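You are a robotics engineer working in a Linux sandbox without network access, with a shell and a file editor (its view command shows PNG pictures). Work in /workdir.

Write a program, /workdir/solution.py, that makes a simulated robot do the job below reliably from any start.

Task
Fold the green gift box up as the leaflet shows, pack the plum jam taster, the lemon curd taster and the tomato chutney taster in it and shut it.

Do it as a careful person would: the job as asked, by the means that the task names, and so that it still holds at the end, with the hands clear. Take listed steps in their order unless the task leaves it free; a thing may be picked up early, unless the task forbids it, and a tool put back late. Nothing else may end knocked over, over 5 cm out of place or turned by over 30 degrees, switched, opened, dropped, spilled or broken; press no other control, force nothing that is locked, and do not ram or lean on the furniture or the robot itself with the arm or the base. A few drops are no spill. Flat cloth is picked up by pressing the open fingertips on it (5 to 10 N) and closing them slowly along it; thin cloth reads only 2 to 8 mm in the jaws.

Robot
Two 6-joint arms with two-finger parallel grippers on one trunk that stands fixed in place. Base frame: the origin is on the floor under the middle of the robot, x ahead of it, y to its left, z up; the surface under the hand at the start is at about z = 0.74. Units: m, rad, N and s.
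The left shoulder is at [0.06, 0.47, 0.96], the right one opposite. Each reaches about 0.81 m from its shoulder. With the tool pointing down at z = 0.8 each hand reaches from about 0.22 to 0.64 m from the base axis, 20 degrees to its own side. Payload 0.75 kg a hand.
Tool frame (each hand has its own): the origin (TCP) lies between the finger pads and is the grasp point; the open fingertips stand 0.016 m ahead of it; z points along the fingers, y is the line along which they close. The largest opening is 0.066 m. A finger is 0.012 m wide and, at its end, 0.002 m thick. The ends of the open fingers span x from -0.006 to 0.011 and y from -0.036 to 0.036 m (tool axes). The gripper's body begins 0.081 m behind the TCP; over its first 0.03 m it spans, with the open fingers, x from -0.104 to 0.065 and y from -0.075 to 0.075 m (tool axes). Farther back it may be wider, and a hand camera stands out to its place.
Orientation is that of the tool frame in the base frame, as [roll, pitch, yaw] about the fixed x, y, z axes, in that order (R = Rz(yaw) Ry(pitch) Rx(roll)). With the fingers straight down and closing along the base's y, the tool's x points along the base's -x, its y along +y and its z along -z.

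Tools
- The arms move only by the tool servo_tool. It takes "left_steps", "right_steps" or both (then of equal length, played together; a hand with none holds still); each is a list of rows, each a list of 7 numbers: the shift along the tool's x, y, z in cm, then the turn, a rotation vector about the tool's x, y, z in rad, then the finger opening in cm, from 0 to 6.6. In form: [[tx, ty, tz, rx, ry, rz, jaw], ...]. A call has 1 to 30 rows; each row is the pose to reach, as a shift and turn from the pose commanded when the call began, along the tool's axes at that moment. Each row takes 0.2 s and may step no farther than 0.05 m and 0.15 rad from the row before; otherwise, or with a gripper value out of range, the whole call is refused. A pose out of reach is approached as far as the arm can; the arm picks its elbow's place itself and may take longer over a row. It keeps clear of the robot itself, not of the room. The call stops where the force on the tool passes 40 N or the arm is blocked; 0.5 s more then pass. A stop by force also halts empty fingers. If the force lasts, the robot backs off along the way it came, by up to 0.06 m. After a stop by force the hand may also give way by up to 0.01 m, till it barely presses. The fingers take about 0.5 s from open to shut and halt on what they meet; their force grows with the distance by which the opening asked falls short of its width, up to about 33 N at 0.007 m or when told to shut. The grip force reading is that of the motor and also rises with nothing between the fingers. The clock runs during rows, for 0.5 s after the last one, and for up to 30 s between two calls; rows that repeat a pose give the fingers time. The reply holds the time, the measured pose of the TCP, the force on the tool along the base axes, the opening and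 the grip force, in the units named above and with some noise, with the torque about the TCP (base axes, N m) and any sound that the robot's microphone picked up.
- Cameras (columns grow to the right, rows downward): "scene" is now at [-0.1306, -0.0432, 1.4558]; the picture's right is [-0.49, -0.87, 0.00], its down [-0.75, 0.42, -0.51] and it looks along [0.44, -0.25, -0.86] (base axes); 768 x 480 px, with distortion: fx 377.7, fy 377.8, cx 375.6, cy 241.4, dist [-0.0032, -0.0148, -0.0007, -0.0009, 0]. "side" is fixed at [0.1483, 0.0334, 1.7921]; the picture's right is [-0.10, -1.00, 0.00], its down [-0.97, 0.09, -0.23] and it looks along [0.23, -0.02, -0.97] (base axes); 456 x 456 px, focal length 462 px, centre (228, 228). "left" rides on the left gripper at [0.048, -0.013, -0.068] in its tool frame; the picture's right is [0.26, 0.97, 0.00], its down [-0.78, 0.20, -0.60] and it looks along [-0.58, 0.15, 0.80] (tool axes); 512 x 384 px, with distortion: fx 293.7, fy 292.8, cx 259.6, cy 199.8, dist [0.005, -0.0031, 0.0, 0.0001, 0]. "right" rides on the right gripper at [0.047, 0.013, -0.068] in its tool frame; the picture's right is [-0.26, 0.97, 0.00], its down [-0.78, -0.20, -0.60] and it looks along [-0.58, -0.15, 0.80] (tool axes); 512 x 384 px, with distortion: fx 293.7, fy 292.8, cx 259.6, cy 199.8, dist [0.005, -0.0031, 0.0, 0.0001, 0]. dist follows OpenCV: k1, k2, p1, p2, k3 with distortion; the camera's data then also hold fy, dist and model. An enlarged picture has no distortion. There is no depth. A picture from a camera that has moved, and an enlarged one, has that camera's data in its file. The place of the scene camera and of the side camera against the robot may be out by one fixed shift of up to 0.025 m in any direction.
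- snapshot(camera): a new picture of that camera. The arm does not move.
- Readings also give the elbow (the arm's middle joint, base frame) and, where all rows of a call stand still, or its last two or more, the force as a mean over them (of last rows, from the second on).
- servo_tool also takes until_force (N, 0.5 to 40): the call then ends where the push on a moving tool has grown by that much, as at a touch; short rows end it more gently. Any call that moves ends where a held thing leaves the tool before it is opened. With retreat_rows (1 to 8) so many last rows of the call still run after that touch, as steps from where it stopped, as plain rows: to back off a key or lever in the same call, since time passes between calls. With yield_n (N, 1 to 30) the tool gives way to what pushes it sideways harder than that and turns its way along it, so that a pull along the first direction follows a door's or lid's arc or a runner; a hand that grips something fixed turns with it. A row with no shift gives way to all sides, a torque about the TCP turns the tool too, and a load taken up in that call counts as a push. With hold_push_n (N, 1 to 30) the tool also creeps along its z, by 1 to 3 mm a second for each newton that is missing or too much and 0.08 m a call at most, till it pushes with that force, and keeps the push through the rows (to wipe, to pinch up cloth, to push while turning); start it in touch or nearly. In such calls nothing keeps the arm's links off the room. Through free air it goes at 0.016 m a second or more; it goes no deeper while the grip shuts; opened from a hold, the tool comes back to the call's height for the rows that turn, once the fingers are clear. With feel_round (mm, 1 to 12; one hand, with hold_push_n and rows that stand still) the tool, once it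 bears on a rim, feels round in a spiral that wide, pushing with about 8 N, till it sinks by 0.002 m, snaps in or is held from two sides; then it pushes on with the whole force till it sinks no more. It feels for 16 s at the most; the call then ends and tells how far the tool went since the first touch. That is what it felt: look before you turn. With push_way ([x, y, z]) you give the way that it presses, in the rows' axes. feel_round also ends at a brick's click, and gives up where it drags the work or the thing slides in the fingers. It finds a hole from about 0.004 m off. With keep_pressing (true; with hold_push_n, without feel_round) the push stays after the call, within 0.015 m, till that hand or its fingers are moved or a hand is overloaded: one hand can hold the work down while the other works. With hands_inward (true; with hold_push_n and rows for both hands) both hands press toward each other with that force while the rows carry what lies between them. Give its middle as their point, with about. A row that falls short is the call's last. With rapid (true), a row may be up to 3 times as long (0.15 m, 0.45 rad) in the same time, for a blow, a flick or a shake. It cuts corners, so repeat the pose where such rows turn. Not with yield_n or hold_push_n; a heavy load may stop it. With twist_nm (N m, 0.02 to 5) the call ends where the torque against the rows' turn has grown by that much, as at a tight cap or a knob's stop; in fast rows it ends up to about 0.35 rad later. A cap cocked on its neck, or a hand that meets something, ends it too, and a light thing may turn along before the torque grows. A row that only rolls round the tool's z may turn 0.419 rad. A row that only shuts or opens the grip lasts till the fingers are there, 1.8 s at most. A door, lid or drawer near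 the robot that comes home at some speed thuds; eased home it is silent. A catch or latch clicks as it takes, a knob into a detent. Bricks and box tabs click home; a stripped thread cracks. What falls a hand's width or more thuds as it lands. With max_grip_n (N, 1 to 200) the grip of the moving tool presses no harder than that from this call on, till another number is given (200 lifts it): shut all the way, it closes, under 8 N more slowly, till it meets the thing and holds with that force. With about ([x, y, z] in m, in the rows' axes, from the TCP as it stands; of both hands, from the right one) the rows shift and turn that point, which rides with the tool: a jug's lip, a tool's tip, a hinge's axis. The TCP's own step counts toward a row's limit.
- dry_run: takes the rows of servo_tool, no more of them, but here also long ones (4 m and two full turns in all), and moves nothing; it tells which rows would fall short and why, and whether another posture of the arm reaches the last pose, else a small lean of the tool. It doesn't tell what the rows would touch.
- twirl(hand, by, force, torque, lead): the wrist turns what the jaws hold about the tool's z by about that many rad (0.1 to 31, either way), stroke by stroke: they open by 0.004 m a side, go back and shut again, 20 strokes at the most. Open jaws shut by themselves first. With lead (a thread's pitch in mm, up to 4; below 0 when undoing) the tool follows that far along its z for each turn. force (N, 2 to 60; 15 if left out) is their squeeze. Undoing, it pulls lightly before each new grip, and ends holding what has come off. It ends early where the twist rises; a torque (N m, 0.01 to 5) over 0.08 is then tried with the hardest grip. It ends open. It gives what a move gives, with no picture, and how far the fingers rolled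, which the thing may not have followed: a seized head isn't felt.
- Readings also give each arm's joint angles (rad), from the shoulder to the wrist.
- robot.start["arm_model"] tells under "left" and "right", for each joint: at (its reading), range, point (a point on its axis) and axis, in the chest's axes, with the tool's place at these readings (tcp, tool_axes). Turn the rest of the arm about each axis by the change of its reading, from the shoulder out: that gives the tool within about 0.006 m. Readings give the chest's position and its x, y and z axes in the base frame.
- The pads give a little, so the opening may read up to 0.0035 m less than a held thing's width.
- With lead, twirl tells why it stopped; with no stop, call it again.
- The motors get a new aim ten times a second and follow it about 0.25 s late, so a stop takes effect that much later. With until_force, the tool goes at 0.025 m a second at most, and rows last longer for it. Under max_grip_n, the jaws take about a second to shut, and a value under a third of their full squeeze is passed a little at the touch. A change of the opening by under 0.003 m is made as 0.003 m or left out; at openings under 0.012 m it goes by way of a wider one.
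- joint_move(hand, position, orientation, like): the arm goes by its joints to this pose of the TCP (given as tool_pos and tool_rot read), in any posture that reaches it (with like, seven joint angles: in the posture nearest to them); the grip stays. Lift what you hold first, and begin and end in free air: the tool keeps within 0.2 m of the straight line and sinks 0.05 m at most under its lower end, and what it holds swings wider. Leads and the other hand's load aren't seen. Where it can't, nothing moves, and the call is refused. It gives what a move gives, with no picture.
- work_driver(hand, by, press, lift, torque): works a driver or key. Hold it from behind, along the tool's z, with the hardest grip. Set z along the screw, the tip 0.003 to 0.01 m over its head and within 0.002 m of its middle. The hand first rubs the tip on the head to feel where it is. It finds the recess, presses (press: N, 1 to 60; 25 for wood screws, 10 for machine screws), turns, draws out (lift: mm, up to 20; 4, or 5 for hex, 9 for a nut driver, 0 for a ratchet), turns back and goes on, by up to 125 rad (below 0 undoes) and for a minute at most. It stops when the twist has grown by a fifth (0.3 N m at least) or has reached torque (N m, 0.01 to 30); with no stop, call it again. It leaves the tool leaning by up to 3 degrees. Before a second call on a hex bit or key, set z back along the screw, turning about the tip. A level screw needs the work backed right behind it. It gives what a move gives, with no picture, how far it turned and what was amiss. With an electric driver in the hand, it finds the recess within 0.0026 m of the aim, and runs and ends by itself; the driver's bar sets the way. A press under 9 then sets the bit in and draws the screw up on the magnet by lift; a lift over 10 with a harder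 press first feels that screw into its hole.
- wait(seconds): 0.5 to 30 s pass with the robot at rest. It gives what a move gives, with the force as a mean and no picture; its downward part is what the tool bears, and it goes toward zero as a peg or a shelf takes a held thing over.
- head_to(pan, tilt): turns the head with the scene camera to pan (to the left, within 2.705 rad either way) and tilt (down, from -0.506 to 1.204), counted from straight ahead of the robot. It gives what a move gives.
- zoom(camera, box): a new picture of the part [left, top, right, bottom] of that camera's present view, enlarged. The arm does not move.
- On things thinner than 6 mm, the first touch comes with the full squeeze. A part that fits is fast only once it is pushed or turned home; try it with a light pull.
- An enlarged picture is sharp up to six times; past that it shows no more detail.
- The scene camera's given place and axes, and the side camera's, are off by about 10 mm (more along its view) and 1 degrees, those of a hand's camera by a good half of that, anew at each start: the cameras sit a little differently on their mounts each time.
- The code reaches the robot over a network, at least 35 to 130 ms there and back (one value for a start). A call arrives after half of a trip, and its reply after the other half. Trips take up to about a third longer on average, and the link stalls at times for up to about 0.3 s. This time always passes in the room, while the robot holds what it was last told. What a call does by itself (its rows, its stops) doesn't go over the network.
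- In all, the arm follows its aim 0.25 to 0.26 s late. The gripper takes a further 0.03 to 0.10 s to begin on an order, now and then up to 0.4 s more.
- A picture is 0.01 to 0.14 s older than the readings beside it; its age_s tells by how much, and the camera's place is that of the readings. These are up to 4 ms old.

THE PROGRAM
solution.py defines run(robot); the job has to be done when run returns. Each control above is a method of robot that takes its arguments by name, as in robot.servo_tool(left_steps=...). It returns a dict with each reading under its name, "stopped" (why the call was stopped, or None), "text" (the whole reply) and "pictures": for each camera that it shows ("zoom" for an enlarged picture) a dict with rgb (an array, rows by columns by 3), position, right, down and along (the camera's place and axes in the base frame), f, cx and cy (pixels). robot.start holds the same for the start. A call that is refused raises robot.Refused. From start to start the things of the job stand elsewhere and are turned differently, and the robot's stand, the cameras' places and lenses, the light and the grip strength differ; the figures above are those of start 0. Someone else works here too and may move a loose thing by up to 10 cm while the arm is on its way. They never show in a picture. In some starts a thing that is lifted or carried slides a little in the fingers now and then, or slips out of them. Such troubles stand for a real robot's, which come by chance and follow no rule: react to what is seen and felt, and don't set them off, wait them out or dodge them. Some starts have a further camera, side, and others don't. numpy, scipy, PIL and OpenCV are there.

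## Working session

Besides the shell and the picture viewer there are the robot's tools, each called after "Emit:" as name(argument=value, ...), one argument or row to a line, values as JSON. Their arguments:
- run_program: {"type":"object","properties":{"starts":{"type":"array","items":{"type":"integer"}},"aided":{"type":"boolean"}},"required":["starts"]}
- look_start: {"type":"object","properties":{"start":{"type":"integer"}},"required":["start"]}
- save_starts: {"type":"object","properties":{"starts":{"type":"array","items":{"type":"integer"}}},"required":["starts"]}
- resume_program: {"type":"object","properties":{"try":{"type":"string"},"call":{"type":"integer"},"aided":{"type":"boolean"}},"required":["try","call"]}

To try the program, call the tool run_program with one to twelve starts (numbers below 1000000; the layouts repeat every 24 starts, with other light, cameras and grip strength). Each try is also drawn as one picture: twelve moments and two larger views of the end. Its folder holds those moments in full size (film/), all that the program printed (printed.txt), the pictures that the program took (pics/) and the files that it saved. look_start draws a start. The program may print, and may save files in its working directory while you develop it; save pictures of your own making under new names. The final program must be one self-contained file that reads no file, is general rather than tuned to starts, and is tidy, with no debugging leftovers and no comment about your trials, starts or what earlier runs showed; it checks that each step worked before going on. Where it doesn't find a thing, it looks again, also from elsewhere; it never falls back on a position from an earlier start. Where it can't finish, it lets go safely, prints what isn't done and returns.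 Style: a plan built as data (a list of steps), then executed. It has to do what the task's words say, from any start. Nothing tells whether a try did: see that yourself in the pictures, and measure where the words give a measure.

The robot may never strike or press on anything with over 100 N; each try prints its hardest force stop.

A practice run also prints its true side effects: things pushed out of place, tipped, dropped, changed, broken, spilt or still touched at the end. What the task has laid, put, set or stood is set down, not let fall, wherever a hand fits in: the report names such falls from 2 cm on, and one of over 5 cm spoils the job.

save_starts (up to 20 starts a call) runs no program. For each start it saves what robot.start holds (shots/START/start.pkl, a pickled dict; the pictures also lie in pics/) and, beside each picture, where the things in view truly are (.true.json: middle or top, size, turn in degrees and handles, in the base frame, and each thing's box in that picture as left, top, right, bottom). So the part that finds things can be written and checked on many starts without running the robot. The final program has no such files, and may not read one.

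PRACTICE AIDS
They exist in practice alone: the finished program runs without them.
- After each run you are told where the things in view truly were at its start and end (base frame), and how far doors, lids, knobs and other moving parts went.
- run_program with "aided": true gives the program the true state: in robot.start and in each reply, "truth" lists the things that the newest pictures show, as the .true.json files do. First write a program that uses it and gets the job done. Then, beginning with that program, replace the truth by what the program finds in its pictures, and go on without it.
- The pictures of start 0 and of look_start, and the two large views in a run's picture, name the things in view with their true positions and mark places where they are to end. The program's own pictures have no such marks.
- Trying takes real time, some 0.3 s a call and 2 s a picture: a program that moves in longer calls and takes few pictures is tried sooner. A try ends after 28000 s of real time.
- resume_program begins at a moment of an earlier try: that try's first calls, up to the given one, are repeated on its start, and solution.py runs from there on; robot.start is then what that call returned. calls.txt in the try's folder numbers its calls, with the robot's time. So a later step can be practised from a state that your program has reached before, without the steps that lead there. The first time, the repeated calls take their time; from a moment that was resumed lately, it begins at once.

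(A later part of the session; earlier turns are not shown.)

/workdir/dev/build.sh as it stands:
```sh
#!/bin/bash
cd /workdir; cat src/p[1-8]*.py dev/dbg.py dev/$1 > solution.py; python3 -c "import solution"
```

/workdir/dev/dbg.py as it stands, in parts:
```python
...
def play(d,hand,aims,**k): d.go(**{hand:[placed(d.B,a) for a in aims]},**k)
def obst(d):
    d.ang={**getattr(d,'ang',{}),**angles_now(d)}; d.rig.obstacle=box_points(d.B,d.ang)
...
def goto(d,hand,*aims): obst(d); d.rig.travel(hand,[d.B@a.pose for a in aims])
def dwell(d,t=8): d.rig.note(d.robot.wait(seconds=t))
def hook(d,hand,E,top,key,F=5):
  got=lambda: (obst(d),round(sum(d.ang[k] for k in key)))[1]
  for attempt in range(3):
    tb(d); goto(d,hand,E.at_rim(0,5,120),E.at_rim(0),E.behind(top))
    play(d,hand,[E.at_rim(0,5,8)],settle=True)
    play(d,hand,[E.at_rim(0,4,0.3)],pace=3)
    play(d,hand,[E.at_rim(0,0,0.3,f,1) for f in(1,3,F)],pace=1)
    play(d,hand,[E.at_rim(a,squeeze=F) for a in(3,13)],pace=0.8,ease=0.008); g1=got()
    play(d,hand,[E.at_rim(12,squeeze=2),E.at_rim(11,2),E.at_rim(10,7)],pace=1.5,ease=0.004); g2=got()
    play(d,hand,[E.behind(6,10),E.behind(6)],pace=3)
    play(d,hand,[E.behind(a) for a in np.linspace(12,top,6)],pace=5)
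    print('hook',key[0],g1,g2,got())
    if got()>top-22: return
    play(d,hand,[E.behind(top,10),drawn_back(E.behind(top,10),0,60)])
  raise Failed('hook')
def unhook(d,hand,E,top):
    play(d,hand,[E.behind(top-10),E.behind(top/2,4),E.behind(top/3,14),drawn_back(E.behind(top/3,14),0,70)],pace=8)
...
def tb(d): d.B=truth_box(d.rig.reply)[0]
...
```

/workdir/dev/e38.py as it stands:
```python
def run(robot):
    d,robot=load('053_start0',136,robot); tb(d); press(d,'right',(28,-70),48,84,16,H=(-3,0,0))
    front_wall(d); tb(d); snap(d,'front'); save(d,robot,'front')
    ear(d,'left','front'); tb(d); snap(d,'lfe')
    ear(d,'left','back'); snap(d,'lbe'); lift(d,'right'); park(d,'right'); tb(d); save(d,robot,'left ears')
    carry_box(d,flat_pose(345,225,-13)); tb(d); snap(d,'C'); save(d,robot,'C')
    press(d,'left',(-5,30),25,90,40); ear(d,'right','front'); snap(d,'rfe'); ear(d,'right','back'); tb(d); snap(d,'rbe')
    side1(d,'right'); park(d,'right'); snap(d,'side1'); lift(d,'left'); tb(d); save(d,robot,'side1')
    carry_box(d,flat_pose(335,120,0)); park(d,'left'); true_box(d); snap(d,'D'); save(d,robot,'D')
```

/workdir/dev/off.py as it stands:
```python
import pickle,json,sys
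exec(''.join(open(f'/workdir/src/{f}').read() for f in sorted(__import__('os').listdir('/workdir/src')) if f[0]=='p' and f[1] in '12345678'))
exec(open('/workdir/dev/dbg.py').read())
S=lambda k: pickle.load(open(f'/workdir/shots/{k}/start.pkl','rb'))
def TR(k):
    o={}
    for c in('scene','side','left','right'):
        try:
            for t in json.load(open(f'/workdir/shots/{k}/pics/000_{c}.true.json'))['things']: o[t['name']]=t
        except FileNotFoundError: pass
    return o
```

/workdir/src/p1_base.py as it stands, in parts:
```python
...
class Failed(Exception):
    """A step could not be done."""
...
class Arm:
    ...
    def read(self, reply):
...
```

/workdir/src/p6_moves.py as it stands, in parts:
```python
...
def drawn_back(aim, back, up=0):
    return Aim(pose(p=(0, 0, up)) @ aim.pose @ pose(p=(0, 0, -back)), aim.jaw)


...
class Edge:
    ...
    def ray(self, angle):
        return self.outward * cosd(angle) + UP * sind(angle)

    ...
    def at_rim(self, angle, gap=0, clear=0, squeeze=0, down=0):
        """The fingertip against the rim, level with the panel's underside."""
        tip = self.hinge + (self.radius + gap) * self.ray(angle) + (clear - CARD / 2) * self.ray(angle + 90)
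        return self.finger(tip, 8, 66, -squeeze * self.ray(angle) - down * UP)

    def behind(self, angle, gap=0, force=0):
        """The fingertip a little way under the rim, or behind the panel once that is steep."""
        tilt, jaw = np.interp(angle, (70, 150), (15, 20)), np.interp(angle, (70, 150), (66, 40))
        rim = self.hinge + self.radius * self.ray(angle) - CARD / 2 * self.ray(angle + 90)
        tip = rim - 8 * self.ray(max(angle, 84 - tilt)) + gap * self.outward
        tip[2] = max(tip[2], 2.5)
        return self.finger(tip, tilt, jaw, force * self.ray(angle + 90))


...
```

Emit:
resume_program(
  try="053_start0",
  call=136,
  aided=true,
)

```text
start 0: the program crashed; ended at 278 s after 42 calls; force stops 0; side effects: gift is still touched; picture: runs/061_start0/film.png
truly, at the start (base frame, m): green gift box middle [0.322, 0.047, 0.741], turned -105.0 degrees; plum jam taster middle [0.404, -0.336, 0.764], turned 13.0 degrees; green gift box inside top [0.326, 0.046, 0.743], turned -105.0 degrees; lemon curd taster middle [0.39, -0.274, 0.764], turned 13.0 degrees; tomato chutney taster middle [0.376, -0.213, 0.764], turned 13.0 degrees; green gift box back wall middle [0.408, 0.024, 0.741], turned to -0.0 degrees (shut 90.0, open 0.0); green gift box right back ear middle [0.377, -0.087, 0.741], turned to 0.0 degrees (shut 90.0, open 0.0); green gift box right outer wall middle [0.29, -0.075, 0.741], turned to -0.0 degrees (shut 90.0, open 0.0); taster tray middle [0.39, -0.274, 0.746], turned 13.0 degrees; green gift box right wall top middle [0.281, -0.11, 0.741], turned to 0.0 degrees (shut 90.0, open 0.0); green gift box front wall middle [0.236, 0.069, 0.741], turned to 0.0 degrees (shut 90.0, open 0.0);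 green gift box lid middle [0.493, 0.002, 0.741], turned to -0.0 degrees (shut 90.0, open 0.0); green gift box right front ear middle [0.208, -0.042, 0.741], turned to -0.0 degrees (shut 90.0, open 0.0); green gift box right lid wing middle [0.466, -0.1, 0.741], turned to 0.0 degrees (shut 90.0, open 0.0); green gift box right inner wall middle [0.272, -0.144, 0.741], turned to 0.0 degrees (shut 90.0, open 0.0); green gift box left back ear middle [0.436, 0.136, 0.741], turned to 0.0 degrees (shut 90.0, open 0.0)
truly, at the end (base frame, m): green gift box middle [0.371, 0.229, 0.741], turned -93.0 degrees; plum jam taster middle [0.404, -0.336, 0.764], turned 13.0 degrees; green gift box inside top [0.375, 0.229, 0.743], turned -93.0 degrees; lemon curd taster middle [0.39, -0.274, 0.764], turned 13.0 degrees; tomato chutney taster middle [0.376, -0.213, 0.764], turned 13.0 degrees; green gift box right outer wall middle [0.365, 0.103, 0.742], turned to 0.0 degrees (shut 90.0, open 0.0); green gift box right back ear middle [0.432, 0.111, 0.771], turned to 0.0 degrees (shut 90.0, open 0.0); green gift box right wall top middle [0.364, 0.067, 0.742], turned to 0.3 degrees (shut 90.0, open 0.0); green gift box right front ear middle [0.278, 0.118, 0.742], turned to 0.6 degrees (shut 90.0, open 0.0); green gift box back wall middle [0.437, 0.226, 0.773], turned to 72.2 degrees (shut 90.0, open 0.0); green gift box front wall middle [0.282, 0.233, 0.742], turned to 0.0 degrees (shut 90.0, open 0.0); green gift box right inner wall middle [0.362, 0.032, 0.742], turned to 0.0 degrees (shut 90.0, open 0.0); green gift box right lid wing middle [0.459, 0.119, 0.856], turned to 0.0 degrees (shut 90.0, open 0.0); green gift box lid middle [0.463, 0.225, 0.856], turned to 0.3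 degrees (shut 90.0, open 0.0); green gift box tuck flap middle [0.488, 0.224, 0.936], turned to -0.0 degrees (shut 90.0, open 0.0); green gift box left back ear middle [0.438, 0.341, 0.772], turned to 9.4 degrees (shut 90.0, open 0.0)
truly, parts that move: green gift box back wall turns from 90 (shut) to 0 (open) degrees: -0 at the start, -0 to 73.9 on the way, 72.2 at the end; green gift box right back ear turns from 90 (shut) to 0 (open) degrees: 0 at the start, 0 to 0 on the way, 0 at the end; green gift box right outer wall turns from 90 (shut) to 0 (open) degrees: -0 at the start, -0.1 to -0 on the way, 0 at the end; green gift box right wall top turns from 90 (shut) to 0 (open) degrees: 0 at the start, 0 to 0.3 on the way, 0.3 at the end; green gift box front wall turns from 90 (shut) to 0 (open) degrees: 0 at the start, 0 to 10.3 on the way, 0 at the end; green gift box lid turns from 90 (shut) to 0 (open) degrees: -0 at the start, -0 to 0.3 on the way, 0.3 at the end; green gift box right front ear turns from 90 (shut) to 0 (open) degrees: -0 at the start, -0 to 0.6 on the way, 0.6 at the end; green gift box right lid wing turns from 90 (shut) to 0 (open) degrees: 0 at the start, 0 to 0 on the way, 0 at the end
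pin 16 30 [ 0.2 -0.7 33.7]
hook front 8 0 0
hook front 10 0 0
hook front 10 0 0
Traceback (most recent call last):
  File "solution.py", line 1115, in run
    front_wall(d); tb(d); snap(d,'front'); save(d,robot,'front')
    ~~~~~~~~~~^^^
  File "solution.py", line 1102, in front_wall
    hook(d,'left',E,75,['front'])
    ~~~~^^^^^^^^^^^^^^^^^^^^^^^^^
  File "solution.py", line 1004, in hook
    raise Failed('hook')
<run_path>.Failed: hook
```

```bash
cd /workdir && python3 - <<'E'
p='dev/dbg.py'; s=open(p).read()
a=s.index("def hook("); b=s.index("def unhook(")
s=s[:a]+'''def hook(d,hand,E,top,key,F=5):
  got=lambda: (obst(d),round(sum(d.ang[k] for k in key),1))[1]
  def seat(F):
    play(d,hand,[E.at_rim(0,5,5)],settle=True)
    play(d,hand,[E.at_rim(0,4,0.3)]+[E.at_rim(0,0,0.3,f,1) for f in(1,F/2,F)],pace=1.5)
  for attempt in range(3):
    tb(d); goto(d,hand,E.at_rim(0,5,120),E.at_rim(0),E.behind(top)); seat(F)
    play(d,hand,[E.at_rim(a,squeeze=F) for a in(3,19)],pace=0.9,ease=0.008); g1=got(); dwell(d,5); g1b=got()
    play(d,hand,[E.at_rim(12,squeeze=F/2),E.at_rim(8,2),E.at_rim(6,6)],pace=2,ease=0.004); g2=got(); seat(4)
    play(d,hand,[E.at_rim(4,0,-1,4),E.behind(12,squeeze=4),E.behind(20,squeeze=3)],pace=1.5,ease=0.008); g3=got()
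    play(d,hand,[E.behind(a,squeeze=2) for a in np.linspace(26,top,5)],pace=5)
    print('hook',key[0],g1,g1b,g2,g3,got())
    if got()>top-22: return
    play(d,hand,[E.behind(top,10),drawn_back(E.behind(top,10),0,60)])
  raise Failed('hook')
'''+s[b:]
s=s.replace("hook(d,'left',E,75,['front'])","hook(d,'left',E,75,['front'],7)")
open(p,'w').write(s)
p='src/p6_moves.py'; s=open(p).read()
s=s.replace("def behind(self, angle, gap=0, force=0):","def behind(self, angle, gap=0, squeeze=0):").replace("force * self.ray(angle + 90))","-squeeze * self.ray(angle))")
open(p,'w').write(s)
E
dev/build.sh e38.py
```

```text
(no output)
```

Emit:
resume_program(
  try="053_start0",
  call=136,
  aided=true,
)

```text
start 0: the program crashed; ended at 345 s after 70 calls; force stops 0; side effects: gift is still touched; picture: runs/062_start0/film.png
truly, at the start (base frame, m): green gift box middle [0.322, 0.047, 0.741], turned -105.0 degrees; plum jam taster middle [0.404, -0.336, 0.764], turned 13.0 degrees; green gift box inside top [0.326, 0.046, 0.743], turned -105.0 degrees; lemon curd taster middle [0.39, -0.274, 0.764], turned 13.0 degrees; tomato chutney taster middle [0.376, -0.213, 0.764], turned 13.0 degrees; green gift box back wall middle [0.408, 0.024, 0.741], turned to -0.0 degrees (shut 90.0, open 0.0); green gift box right back ear middle [0.377, -0.087, 0.741], turned to 0.0 degrees (shut 90.0, open 0.0); green gift box right outer wall middle [0.29, -0.075, 0.741], turned to -0.0 degrees (shut 90.0, open 0.0); taster tray middle [0.39, -0.274, 0.746], turned 13.0 degrees; green gift box right wall top middle [0.281, -0.11, 0.741], turned to 0.0 degrees (shut 90.0, open 0.0); green gift box front wall middle [0.236, 0.069, 0.741], turned to 0.0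 degrees (shut 90.0, open 0.0); green gift box lid middle [0.493, 0.002, 0.741], turned to -0.0 degrees (shut 90.0, open 0.0); green gift box right front ear middle [0.208, -0.042, 0.741], turned to -0.0 degrees (shut 90.0, open 0.0); green gift box right lid wing middle [0.466, -0.1, 0.741], turned to 0.0 degrees (shut 90.0, open 0.0); green gift box right inner wall middle [0.272, -0.144, 0.741], turned to 0.0 degrees (shut 90.0, open 0.0); green gift box left back ear middle [0.436, 0.136, 0.741], turned to 0.0 degrees (shut 90.0, open 0.0)
truly, at the end (base frame, m): green gift box middle [0.378, 0.228, 0.741], turned -95.0 degrees; plum jam taster middle [0.404, -0.336, 0.764], turned 13.0 degrees; green gift box inside top [0.382, 0.228, 0.743], turned -95.0 degrees; lemon curd taster middle [0.39, -0.274, 0.764], turned 13.0 degrees; tomato chutney taster middle [0.376, -0.213, 0.764], turned 13.0 degrees; green gift box right outer wall middle [0.367, 0.103, 0.742], turned to 0.7 degrees (shut 90.0, open 0.0); green gift box right front ear middle [0.304, 0.119, 0.772], turned to -1.1 degrees (shut 90.0, open 0.0); green gift box right back ear middle [0.434, 0.108, 0.771], turned to 0.0 degrees (shut 90.0, open 0.0); green gift box right wall top middle [0.363, 0.067, 0.742], turned to 0.3 degrees (shut 90.0, open 0.0); green gift box front wall middle [0.315, 0.234, 0.773], turned to 78.3 degrees (shut 90.0, open 0.0); green gift box back wall middle [0.444, 0.222, 0.772], turned to 71.4 degrees (shut 90.0, open 0.0); green gift box right inner wall middle [0.36, 0.032, 0.743], turned to 0.0 degrees (shut 90.0, open 0.0); green gift box right lid wing middle [0.462, 0.114, 0.855], turned to 0.0 degrees (shut 90.0, open 0.0); green gift box lid middle [0.472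, 0.22, 0.855], turned to 0.3 degrees (shut 90.0, open 0.0); green gift box left front ear middle [0.325, 0.348, 0.772], turned to 0.3 degrees (shut 90.0, open 0.0); green gift box left lid wing middle [0.481, 0.325, 0.855], turned to -0.2 degrees (shut 90.0, open 0.0)
truly, parts that move: green gift box back wall turns from 90 (shut) to 0 (open) degrees: -0 at the start, -0 to 73.9 on the way, 71.4 at the end; green gift box right back ear turns from 90 (shut) to 0 (open) degrees: 0 at the start, 0 to 0 on the way, 0 at the end; green gift box right outer wall turns from 90 (shut) to 0 (open) degrees: -0 at the start, -0.1 to 0.8 on the way, 0.7 at the end; green gift box right wall top turns from 90 (shut) to 0 (open) degrees: 0 at the start, 0 to 0.3 on the way, 0.3 at the end; green gift box front wall turns from 90 (shut) to 0 (open) degrees: 0 at the start, 0 to 132.7 on the way, 78.3 at the end; green gift box lid turns from 90 (shut) to 0 (open) degrees: -0 at the start, -0 to 0.3 on the way, 0.3 at the end; green gift box right front ear turns from 90 (shut) to 0 (open) degrees: -0 at the start, -2.1 to 0.6 on the way, -1.1 at the end; green gift box right lid wing turns from 90 (shut) to 0 (open) degrees: 0 at the start, 0 to 0 on the way, 0 at the end
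pin 16 30 [ 3.   3.9 29.6]
hook front 14.2 15.0 0.2 1.0 1.0
hook front 15.5 16.5 4.5 12.1 67.3
dwelt w44 [  3 -30  49] miss [ 3.2 -0.4  1.5] push [ 1  0 -6] F 8 31 box [4 0 1] -1 0 bw=71.5 fw=132.7 l=0.3 lfe=0.1 rbe=0.0 rfe=-1.4 rlw=0.0
out w66 [-55 -30 150] miss [ 2.5 -2.1  2.9] push [0 0 0] F 2 32 box [4 0 1] -1 0 bw=71.5 fw=78.3 l=0.3 rbe=0.0 rfe=-1.1 rlw=0.0
CK 182 front
over w14 [-55  71  44] miss [0.5 0.1 0.7] push [0 0 0] F 4 32 box [ 1 -1  1] -1 0 fw=81.5 lfe=0.3
out w55 [-50 157 164] miss [2.6 1.5 1.6] push [0 0 0] F 2 32 box [ 1 -1  1] -1 0 fw=78.3 l=0.3 lfe=0.3 llw=-0.2
Traceback (most recent call last):
  File "solution.py", line 1116, in run
    ear(d,'left','front'); tb(d); snap(d,'lfe')
    ~~~^^^^^^^^^^^^^^^^^^
  File "solution.py", line 1047, in ear
    dwell(d); play(d,hand,out+[drawn_back(out[-1],10,110)],pace=12); n('out'); need(d,**{K[1]:75})
                                                                               ~~~~^^^^^^^^^^^^^^^
  File "solution.py", line 1010, in need
    if d.ang[NAMES[k]]<v: raise Failed(f'{k}={d.ang[NAMES[k]]}')
                          ^^^^^^^^^^^^^^^^^^^^^^^^^^^^^^^^^^^^^^
<run_path>.Failed: lfe=0.3
```

```bash
cd /workdir; ls; ls dev src; wc -l src/* dev/dbg.py dev/geo.py; cat dev/build.sh
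```

```text
dev
pics
runs
shots
solution.py
src
start0
dev:
008_start0.pkl
008_start23.pkl
build.sh
dbg.py
dbg_old.py
e1.py
e10.py
e11.py
e12.py
e13.py
e14.py
e15.py
e16.py
e17.py
e18.py
e19.py
e2.py
e20.py
e21.py
e22.py
e23.py
e24.py
e25.py
e26.py
e27.py
e28.py
e29.py
e3.py
e30.py
e31.py
e32.py
e33.py
e34.py
e35.py
e36.py
e37.py
e38.py
e39.py
e4.py
e5.py
e6.py
e7.py
e8.py
e9.py
geo.py
kin0.py
lib0.py
mont.py
off.py
t1.py
t10.py
t11.py
t12.py
t13.py
t14.py
t15.py
t16.py
t17.py
t18.py
t19.py
t2.py
t20.py
t3.py
t4.py
t5.py
t6.py
t7.py
t8.py
t9.py
util.py
vis0.py

src:
p1_base.py
p2_vision.py
p3_box.py
p4_rig.py
p5_find.py
p6_moves.py
  249 src/p1_base.py
  112 src/p2_vision.py
  153 src/p3_box.py
  220 src/p4_rig.py
   33 src/p5_find.py
   97 src/p6_moves.py
  248 dev/dbg.py
   89 dev/geo.py
 1201 total
#!/bin/bash
cd /workdir; cat src/p[1-8]*.py dev/dbg.py dev/$1 > solution.py; python3 -c "import solution"
```

```bash
cd /workdir; cat dev/dbg.py
```

```text
import pickle
np.set_printoptions(linewidth=200, suppress=True, precision=1)
def short(n): return ''.join(w[0] for w in n.split()[3:])
def truth_box(reply):
    b=[t for t in reply['truth'] if t['name']=='green gift box'][0]
    return flat_pose(b['centre'][0]*1000,b['centre'][1]*1000,b['yaw']+90),b
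def truth_angles(reply,keys=None):
    o={short(t['name']):round(t['now'],1) for t in reply.get('truth',[]) if 'now' in t}
    return ' '.join(f'{k}={v}' for k,v in sorted(o.items()) if (keys is None and abs(v)>=0.5) or (keys and k in keys))
PARK={'left':np.array([-0.1,-0.35,1.9,0,1.55,-0.1]),'right':np.array([-0.1,-0.35,1.9,0,1.55,-0.1])}
class Exp:
    def __init__(s,robot,cal=True):
        s.rig=Rig(robot); s.robot=robot; s.B=truth_box(robot.start)[0]; s.log=[]
    def calibrate(s):
        rig=s.rig
        rig.turn_head(carry(s.B,(30,0,0)))
        views={h:[] for h in HANDS}
        for h in HANDS: rig.swing(h,PARK[h])
        for h,sg in(('left',1),('right',-1)):
            arm=rig.arms[h]
            for tip,tilt,az,roll,jaw in [((-90,60,150),0,0,0,66),((-60,90,110),30,-90,40,66),((-60,110,110),40,-90,-30,66),((20,110,130),20,-120,80,66),((-90,40,120),15,-90,-30,40)]:
                T=s.B@hand_pose(np.array(tip)*(1,sg,1),toward(tilt,az*sg),np.array([0,1.,0]))@pose(spin([0,0,np.radians(roll*sg)]))
                rig.move({h:[Aim(T,jaw)]},pace=38,free=True)
                views[h].append(rig.look(h))
            rig.swing(h,PARK[h])
            arm.mount=fit_mount(views[h])
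            for v in views[h]:
                _,v.rim=fit_blank(v,inv(v.read_pose@arm.mount)@s.B)
        B,res=calibrate(list(rig.arms.values()),views,s.B)
        print('cal',res,[len(v.rim[0]) for h in HANDS for v in views[h]],(inv(s.B)@B)[:3,3],yaw_of(B)-yaw_of(s.B))
        s.B=B
        for a in rig.arms.values(): a.read(rig.reply); a.goal=a.true_pose(a.want)
        v=rig.look_at(carry(B,BLANK_RIM[0])); T,_=fit_blank(v,inv(v.pose)@B); rig.scene_error=inv(v.given)@B@inv(T)
        rig.scene.pose=rig.scene.given@rig.scene_error
        pickle.dump(dict(B=B,se=rig.scene_error,arms={h:(a.offset,a.droop,a.mount,a.learnt) for h,a in rig.arms.items()}),open('cal.pkl','wb'))
    def aim(s,tip,z,y,jaw=None,finger=0,push=(0,0,0)):
        return Aim(s.B@hand_pose(np.array(tip,float),z,np.array(y,float),finger),jaw,s.B[:3,:3]@np.array(push,float))
    def go(s,left=None,right=None,settle=False,**kw):
        P={h:(v if isinstance(v,list) else [v]) for h,v in(('left',left),('right',right)) if v is not None}
        s.rig.move(P,free=settle,**kw)
        if settle: s.rig.settle(list(P))
    def show(s,tag,hands='l',finger=0,keys=None):
        out=tag
        for h in HANDS:
            a=s.rig.arms[h]
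            if h[0] in hands:
                out+=f" {h[0]} goal{np.round(tip_of(inv(s.B)@a.goal,finger)).astype(int)} at{tip_of(inv(s.B)@a.pose,finger)} F{np.round(s.B[:3,:3].T@a.force).astype(int)}"
                s.log.append(dict(tag=tag,h=h,q=a.q,want=a.want,slip=a.slip,push=a.push,F=a.force,M=s.rig.reply[h+'_ft_torque']))
        T,b=truth_box(s.rig.reply)
        print(out,'| box',np.round(carry(inv(s.B),np.array(b['centre'])*1000)).astype(int),round(yaw_of(T)-yaw_of(s.B)),b['tilt'],truth_angles(s.rig.reply,keys))
    def look(s,at=(0,0,30),w=130):
        return s.rig.look_at(carry(s.B,np.array(at)+np.array([[0,w,0],[0,-w,0]])))
class Counted:
    def __init__(s,robot,n=0): s.__dict__.update(robot=robot,n=n)
    def __getattr__(s,k):
        v=getattr(s.robot,k)
        if k in('start','Refused'): return v
        def f(**kw):
            s.n+=1
            r=v(**kw)
            if r.get('stopped'): print('STOP',s.n,r['stopped'][:70])
            return r
        return f
import sys, io
class _P(pickle.Pickler):
    def persistent_id(s,o):
        if isinstance(o,Counted): return ('robot',)
        if isinstance(o,type) and globals().get(o.__name__) is o: return ('cls',o.__name__)
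        return None
def save(obj,robot,tag=''):
    with open(f'ck{robot.n}.pkl','wb') as f: _P(f).dump(obj)
    print('CK',robot.n,tag)
def load(run,n,robot):
    c=Counted(robot,n)
    class U(pickle.Unpickler):
        def persistent_load(s,p): return c if p[0]=='robot' else globals()[p[1]]
    d=U(open(f'/workdir/runs/{run}/ck{n}.pkl','rb')).load()
    if robot is not None:
        old=d.rig.reply; d.rig.note(robot.start)
        if 'truth' in robot.start and 'truth' in old:
            a,b=truth_box(old)[0],truth_box(robot.start)[0]
            if apart(a,b)[0]>2.5: print('REPLAY DIFFERS',b[:2,3]-a[:2,3])
    return d,c
def relocate(d,guess=None,quiet=False):
    rig=d.rig; B=d.B if guess is None else guess
    view=rig.look_at(carry(B,BLANK_RIM[0])*1.0)
    points,along,outward=BLANK_RIM
    x=np.zeros(3); C=inv(view.pose)
    at_=lambda x: C@B@twist([x[0],x[1],0,0,0,x[2]])
    for reach in(30,20,12,8,5,3,3):
        M=at_(x); at,normal=view.normals(carry(M,points),along@M[:3,:3].T,outward@M[:3,:3].T)
        found,score=find_edges(view.green,at,normal,reach,card_to_wood); g=score>1
        res=lambda x: np.sum((view.pixels(carry(at_(x),points[g]))-found[g])*normal[g],1)
        x,_=solve_robust(res,x,np.array([15,15,0.05]),max(0.7,reach/3))
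    d.B=B@twist([x[0],x[1],0,0,0,x[2]])
    T=truth_box(rig.reply)[0]
    if not quiet: print('box',d.B[:2,3],round(yaw_of(d.B),1),'truth',T[:2,3],round(yaw_of(T)),'n',int(np.sum(np.abs(res(x))<1.2)))
def away(d,*hands):
    for h in hands or HANDS: d.rig.swing(h,PARK[h])
def turn2(d,to,P=16,u=-5):
    def A(B,sg,z,f=0):
        tilt=10 if sg>0 else 28
        return Aim(B@hand_pose(np.array([u,sg*135,z]),toward(tilt,-90*sg),np.array([sg*1.,0,0])),50,(0,0,-f))
    both=lambda L,**k: d.go(left=[A(B,1,z,f) for B,z,f in L],right=[A(B,-1,z,f) for B,z,f in L],**k)
    B=d.B; obst(d)
    for h,sg in(('left',1),('right',-1)): d.rig.travel(h,[A(B,sg,130).pose,A(B,sg,4).pose,A(to,sg,4).pose,A(to,sg,130).pose])
    both([(B,12,0)],settle=True)
    both([(B,4,0),(B,4,P)],pace=6)
    d.rig.follow({h:[A(blend(B,to,t),SG[h],4,P) for t in(.25,.5,.75,1)] for h in HANDS},6,14,np.array([1,1,0]))
    both([(to,4,0),(to,15,0),(to,130,0)],pace=20)
def true_box(d):
    d.B=truth_box(d.rig.reply)[0]; print('box',d.B[:2,3],yaw_of(d.B))
def lift(d,hand,dz=120):
    T=d.rig.arms[hand].goal
    d.go(**{hand:[Aim(T),Aim(pose(p=(0,0,12))@T),Aim(pose(p=(0,0,dz))@T@pose(p=(0,0,-20)))]},pace=20)
def placed(B,a): return Aim(B@a.pose,a.jaw,B[:3,:3]@a.push)
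def play(d,hand,aims,**k): d.go(**{hand:[placed(d.B,a) for a in aims]},**k)
def obst(d):
    d.ang={**getattr(d,'ang',{}),**angles_now(d)}; d.rig.obstacle=box_points(d.B,d.ang)
def park(d,*hands):
    for h in hands: obst(d); d.rig.park(h)
def goto(d,hand,*aims): obst(d); d.rig.travel(hand,[d.B@a.pose for a in aims])
def dwell(d,t=8): d.rig.note(d.robot.wait(seconds=t))
def hook(d,hand,E,top,key,F=5):
  got=lambda: (obst(d),round(sum(d.ang[k] for k in key),1))[1]
  def seat(F):
    play(d,hand,[E.at_rim(0,5,5)],settle=True)
    play(d,hand,[E.at_rim(0,4,0.3)]+[E.at_rim(0,0,0.3,f,1) for f in(1,F/2,F)],pace=1.5)
  for attempt in range(3):
    tb(d); goto(d,hand,E.at_rim(0,5,120),E.at_rim(0),E.behind(top)); seat(F)
    play(d,hand,[E.at_rim(a,squeeze=F) for a in(3,19)],pace=0.9,ease=0.008); g1=got(); dwell(d,5); g1b=got()
    play(d,hand,[E.at_rim(12,squeeze=F/2),E.at_rim(8,2),E.at_rim(6,6)],pace=2,ease=0.004); g2=got(); seat(4)
    play(d,hand,[E.at_rim(4,0,-1,4),E.behind(12,squeeze=4),E.behind(20,squeeze=3)],pace=1.5,ease=0.008); g3=got()
    play(d,hand,[E.behind(a,squeeze=2) for a in np.linspace(26,top,5)],pace=5)
    print('hook',key[0],g1,g1b,g2,g3,got())
    if got()>top-22: return
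    play(d,hand,[E.behind(top,10),drawn_back(E.behind(top,10),0,60)])
  raise Failed('hook')
def unhook(d,hand,E,top):
    play(d,hand,[E.behind(top-10),E.behind(top/2,4),E.behind(top/3,14),drawn_back(E.behind(top/3,14),0,70)],pace=8)
def need(d,**kw):
    obst(d)
    for k,v in kw.items():
        if d.ang[NAMES[k]]<v: raise Failed(f'{k}={d.ang[NAMES[k]]}')
def press(d,hand,place,tilt,az,jaw,P=24,H=(0,0,0)):
    A=lambda h,f=0: pressing(place,1 if hand=='left' else -1,tilt,az,jaw,h,f)
    goto(d,hand,drawn_back(A(0),20,120),A(0)); play(d,hand,[A(10)],settle=True); play(d,hand,[A(0),A(0,18)],pace=4)
    f=d.rig.arms[hand].force[2]; P=18+np.clip(0.8*(31-f),0,12); play(d,hand,[Aim(A(0).pose,jaw,H-P*UP)]); print('pin',round(f),round(P),d.rig.arms[hand].force)
NAMES={'fw':'front','bw':'back','l':'lid','tf':'flap'}
for _s in('left','right'): NAMES.update({_s[0]+'fe':_s+' front ear',_s[0]+'be':_s+' back ear',_s[0]+'ow':_s+' outer',_s[0]+'wt':_s+' top',_s[0]+'iw':_s+' inner',_s[0]+'lw':_s+' wing'})
def angles_now(d): return {NAMES[short(t['name'])]:t['now'] for t in d.rig.reply.get('truth',[]) if 'now' in t}
def tb(d): d.B=truth_box(d.rig.reply)[0]
def grip(d,hand): return f"w{d.rig.arms[hand].width:.1f} g{d.rig.reply[hand+'_gripper_force']:.0f}"
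SG={'left':1,'right':-1}
def sided(hand,L): return [mirrored(a,SG[hand]) for a in L]
def firm(d,hand,aims,pace=7,limit=6,**k): d.rig.follow({hand:[placed(d.B,a) for a in aims]},pace,limit,**k)
_show=Exp.show
def note(d,hand,tag,K=None,finger=0):
    a=d.rig.arms[hand]; T,b=truth_box(d.rig.reply); R=d.B[:3,:3].T
    print(tag,f"w{a.width:.0f}",np.round(tip_of(inv(d.B)@a.goal,finger)).astype(int),'miss',R@d.rig.miss(hand),'push',np.round(R@a.push).astype(int),'F',round(norm(a.force)),round(norm(d.rig.arms[HANDS[hand=='left']].force)),'box',np.round(carry(inv(d.B),np.array(b['centre'])*1000)).astype(int),round(yaw_of(T)-yaw_of(d.B)),b['tilt'],truth_angles(d.rig.reply,K))
def snap(d,tag):
    obst(d); B=truth_box(d.rig.reply)[0]; v=d.rig.look_at(box_points(B,d.ang)[::7])
    pickle.dump(dict(rgb=v.rgb,pose=v.pose,focal=v.focal,centre=v.centre,B=B,ang=dict(d.ang),now=angles_now(d),tilt=truth_box(d.rig.reply)[1]['tilt'],balls=[a.balls(a.q) for a in d.rig.arms.values()]),open(f'snap{d.robot.n}_{tag}.pkl','wb'))
def ear(d,hand,wall,hold=False,each=False):
    K=(wall[0]+'w',hand[0]+wall[0]+'e','l',hand[0]+'lw')
    a=76
    A=lambda *L: sided(hand,[at_ear(wall,a+s[0],*s[1:]) for s in L])
    n=lambda t: note(d,hand,t,K)
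    first=A((0,66,54,12),(0,36,54,12)); bend=A((0,32,76,-10),(0,24,89,-23),(0,10,97,-31),(0,-10,97,-31))
    again=A((0,58,97,-31),(2,58,24,20)); over=A((2,20,24,20),(3,2,28,20),(5,-19,26,14),(8,-19,13,1.5)); out=A((8,-19,44,8),(4,62,44,12))
    up=A((16,-19,10,1.5),(24,-19,10,1.5)) if hold else []
    top=drawn_back(first[0],10,110)
    goto(d,hand,top,*first,*bend,*again,*over,*up,*out); play(d,hand,first[:1],settle=True); play(d,hand,first[1:],pace=10)
    firm(d,hand,bend); dwell(d,2)
    play(d,hand,again,pace=15,settle=True)
    for o in over:
        firm(d,hand,[o])
        if each or o is over[-1]: n('over')
    if each: d.look((40,SG[hand]*80,60),90)
    if hold: return
    dwell(d); play(d,hand,out+[drawn_back(out[-1],10,110)],pace=12); n('out'); need(d,**{K[1]:75})
def sideK(hand): return tuple(hand[0]+k for k in('ow','wt','iw','be','fe'))+('fw','bw')
def side1(d,hand,lean=0):
    s=SG[hand]; n=lambda t: note(d,hand,t,sideK(hand))
    E=Edge((5,s*165.1),s*V,61.6,-1)
    hook(d,hand,E,62,[hand+' top',hand+' inner']); dwell(d,3); unhook(d,hand,E,62); n('off')
    A=lambda *L: sided(hand,[on_side_wall(*s[:4],lean,*s[4:]) for s in L])
    first=A((0,20,14,42,0,24),(0,20,14,42,0)); up=A((15,24,16,45,0),(35,28,16,45,10),(55,34,16,45,35),(75,45,18,45,55),(80,52,18,45,58))
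    goto(d,hand,drawn_back(first[0],20,70),*first,*up); play(d,hand,first[:1],settle=True); play(d,hand,first[1:],pace=6)
    firm(d,hand,up); dwell(d); n('dwelt')
    back=A((60,36,18,45,40),(45,22,18,45,30,12))
    play(d,hand,back+[drawn_back(back[-1],20,60)],pace=10); n('out')
def carry_box(d,to,fw=76):
    A=lambda j: at_front_wall(fw,j); B=d.B; obst(d)
    d.rig.travel('left',[B@drawn_back(A(36),0,110).pose,B@A(36).pose,to@A(0).pose,to@drawn_back(A(36),0,110).pose])
    play(d,'left',[drawn_back(A(36),35)],settle=True); play(d,'left',[A(36)],settle=True); play(d,'left',[A(0),A(0)]); note(d,'left','grip',('fw',))
    d.rig.follow({'left':[placed(to,A(0))]},8,4); d.B=to; note(d,'left','carried',('fw',))
    play(d,'left',[A(36),A(36),drawn_back(A(36),35),drawn_back(A(36),35,80)],pace=15); note(d,'left','off',('fw',))
def side2(d,hand,lean=33,each=True):
    n=lambda t: note(d,hand,t,sideK(hand))
    A=lambda *L: sided(hand,[on_side_wall(*s[:4],lean,*s[4:]) for s in L])
    first=A((45,22,18,45,30,14)); up=A((55,34,16,45,35),(75,45,18,45,55),(84,62,18,45,58),(88,80,20,35),(90,100,20,25),(90,125,20,12),(90,150,20,4),(90,170,18,0),(90,180,18,0))
    goto(d,hand,drawn_back(first[0],20,60),*first,*up); play(d,hand,first,settle=True); save(d,d.robot,'at side')
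    for a in up:
        firm(d,hand,[a],limit=8); n('up '+str(d.rig.reply.get('sound','')))
    print(d.rig.reply['text'][-300:]); d.look((0,SG[hand]*60,40),130)
def hold_back(d,P=8,top=91):
    A=lambda a: Aim(at_ear('back',a,-19,10,1.5).pose,11.5,-P*UP); K=('bw','lbe','l','llw','fw')
    play(d,'left',[A(72)]); lift(d,'right'); note(d,'left','alone',K)
    firm(d,'left',[A(82),A(top)],ways=np.array([1,1,0])); note(d,'left','held',K)
def back_wall(d,to):
    K=('bw','l','llw','lbe'); n=lambda t: note(d,'left',t,K)
    E=Edge((85,90),V,51.5,1)
    under=[fork(0,-58,0,-33,60),fork(0,-7,0,-33,60)]
    up=[fork(*s) for s in[(10,-7,4,-35,20),(25,-7,12,-31,5),(45,-7,17,-15,5),(60,-7,17,0,5),(72,-7,17,8,6),(76,20,17,6,8),(85,20,17,4,8)]]
    over=[fork(a,20,17,l,0,(-H,0,-P)) for a,l,H,P in[(85,4,4,12),(97,5,3.5,12),(108,5,2,11),(120,6,0.5,10),(131,6,-1,9)]]
    hook(d,'left',E,46,['left back ear']); unhook(d,'left',E,46); n('off')
    goto(d,'left',drawn_back(fork(0,-66,0,-33,60),0,60),*under,*up,*over)
    play(d,'left',[drawn_back(fork(0,-66,0,-33,60),0,12),drawn_back(fork(0,-64,0,-33,60),0,2)],settle=True)
    play(d,'left',under,pace=6); n('in')
    firm(d,'left',up); n('up')
    back_over(d,to)
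def back_over(d,to):
    K=('bw','l','llw','lbe'); n=lambda t: note(d,'left',t,K)
    over=[fork(a,20,17,l,0,(-H,0,-P)) for a,l,H,P in[(85,4,4,12),(97,5,3.5,12),(108,5,2,11),(120,6,0.5,10),(131,6,-1,9)]]
    play(d,'left',[fork(85,20,17,4,0,(-4,0,0))]*4+over[:1]); n('grip')
    lift(d,'right'); park(d,'right'); n('alone')
    firm(d,'left',over[1:],ways=np.array([1,1,0]),limit=5)
    dwell(d); n('dwelt')
    play(d,'left',[fork(110,20,17,5,0,(0,0,-8)),fork(90,20,17,4,0,(0,0,-4)),fork(80,20,17,3,0)],pace=8); n('back')
    d.rig.follow({'left':[placed(to,fork(80,20,17,3,0))]},8,4); d.B=to; n('carried')
    play(d,'left',[fork(72,20,17,0,30)]*2+[fork(72,-70,18,0,30),drawn_back(fork(72,-70,18,0,30),0,90)],pace=12); n('off')
def front_wall(d):
    K=('fw','bw','l','lfe','rfe','rbe','rlw'); n=lambda t: note(d,'left',t,K)
    Q=E=Edge((-56.5,-30),-U,64,-1)
    hook(d,'left',E,75,['front'],7)
    firm(d,'left',[Q.behind(a) for a in(95,115,135)])
    dwell(d); n('dwelt')
    play(d,'left',[Q.behind(a) for a in(110,90,72)]+[Q.behind(66,6),drawn_back(Q.behind(66,6),0,90)],pace=10); n('out'); need(d,fw=60)
def drag_to(d,A):
    for _ in range(3):
        dist,turn=apart(d.B,A)
        if dist<6 and turn<0.05: break
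        turn2(d,A); park(d,'left','right'); relocate(d,A)
def fresh(robot):
    robot=Counted(robot); d=Exp(robot); d.calibrate(); return d,robot
```

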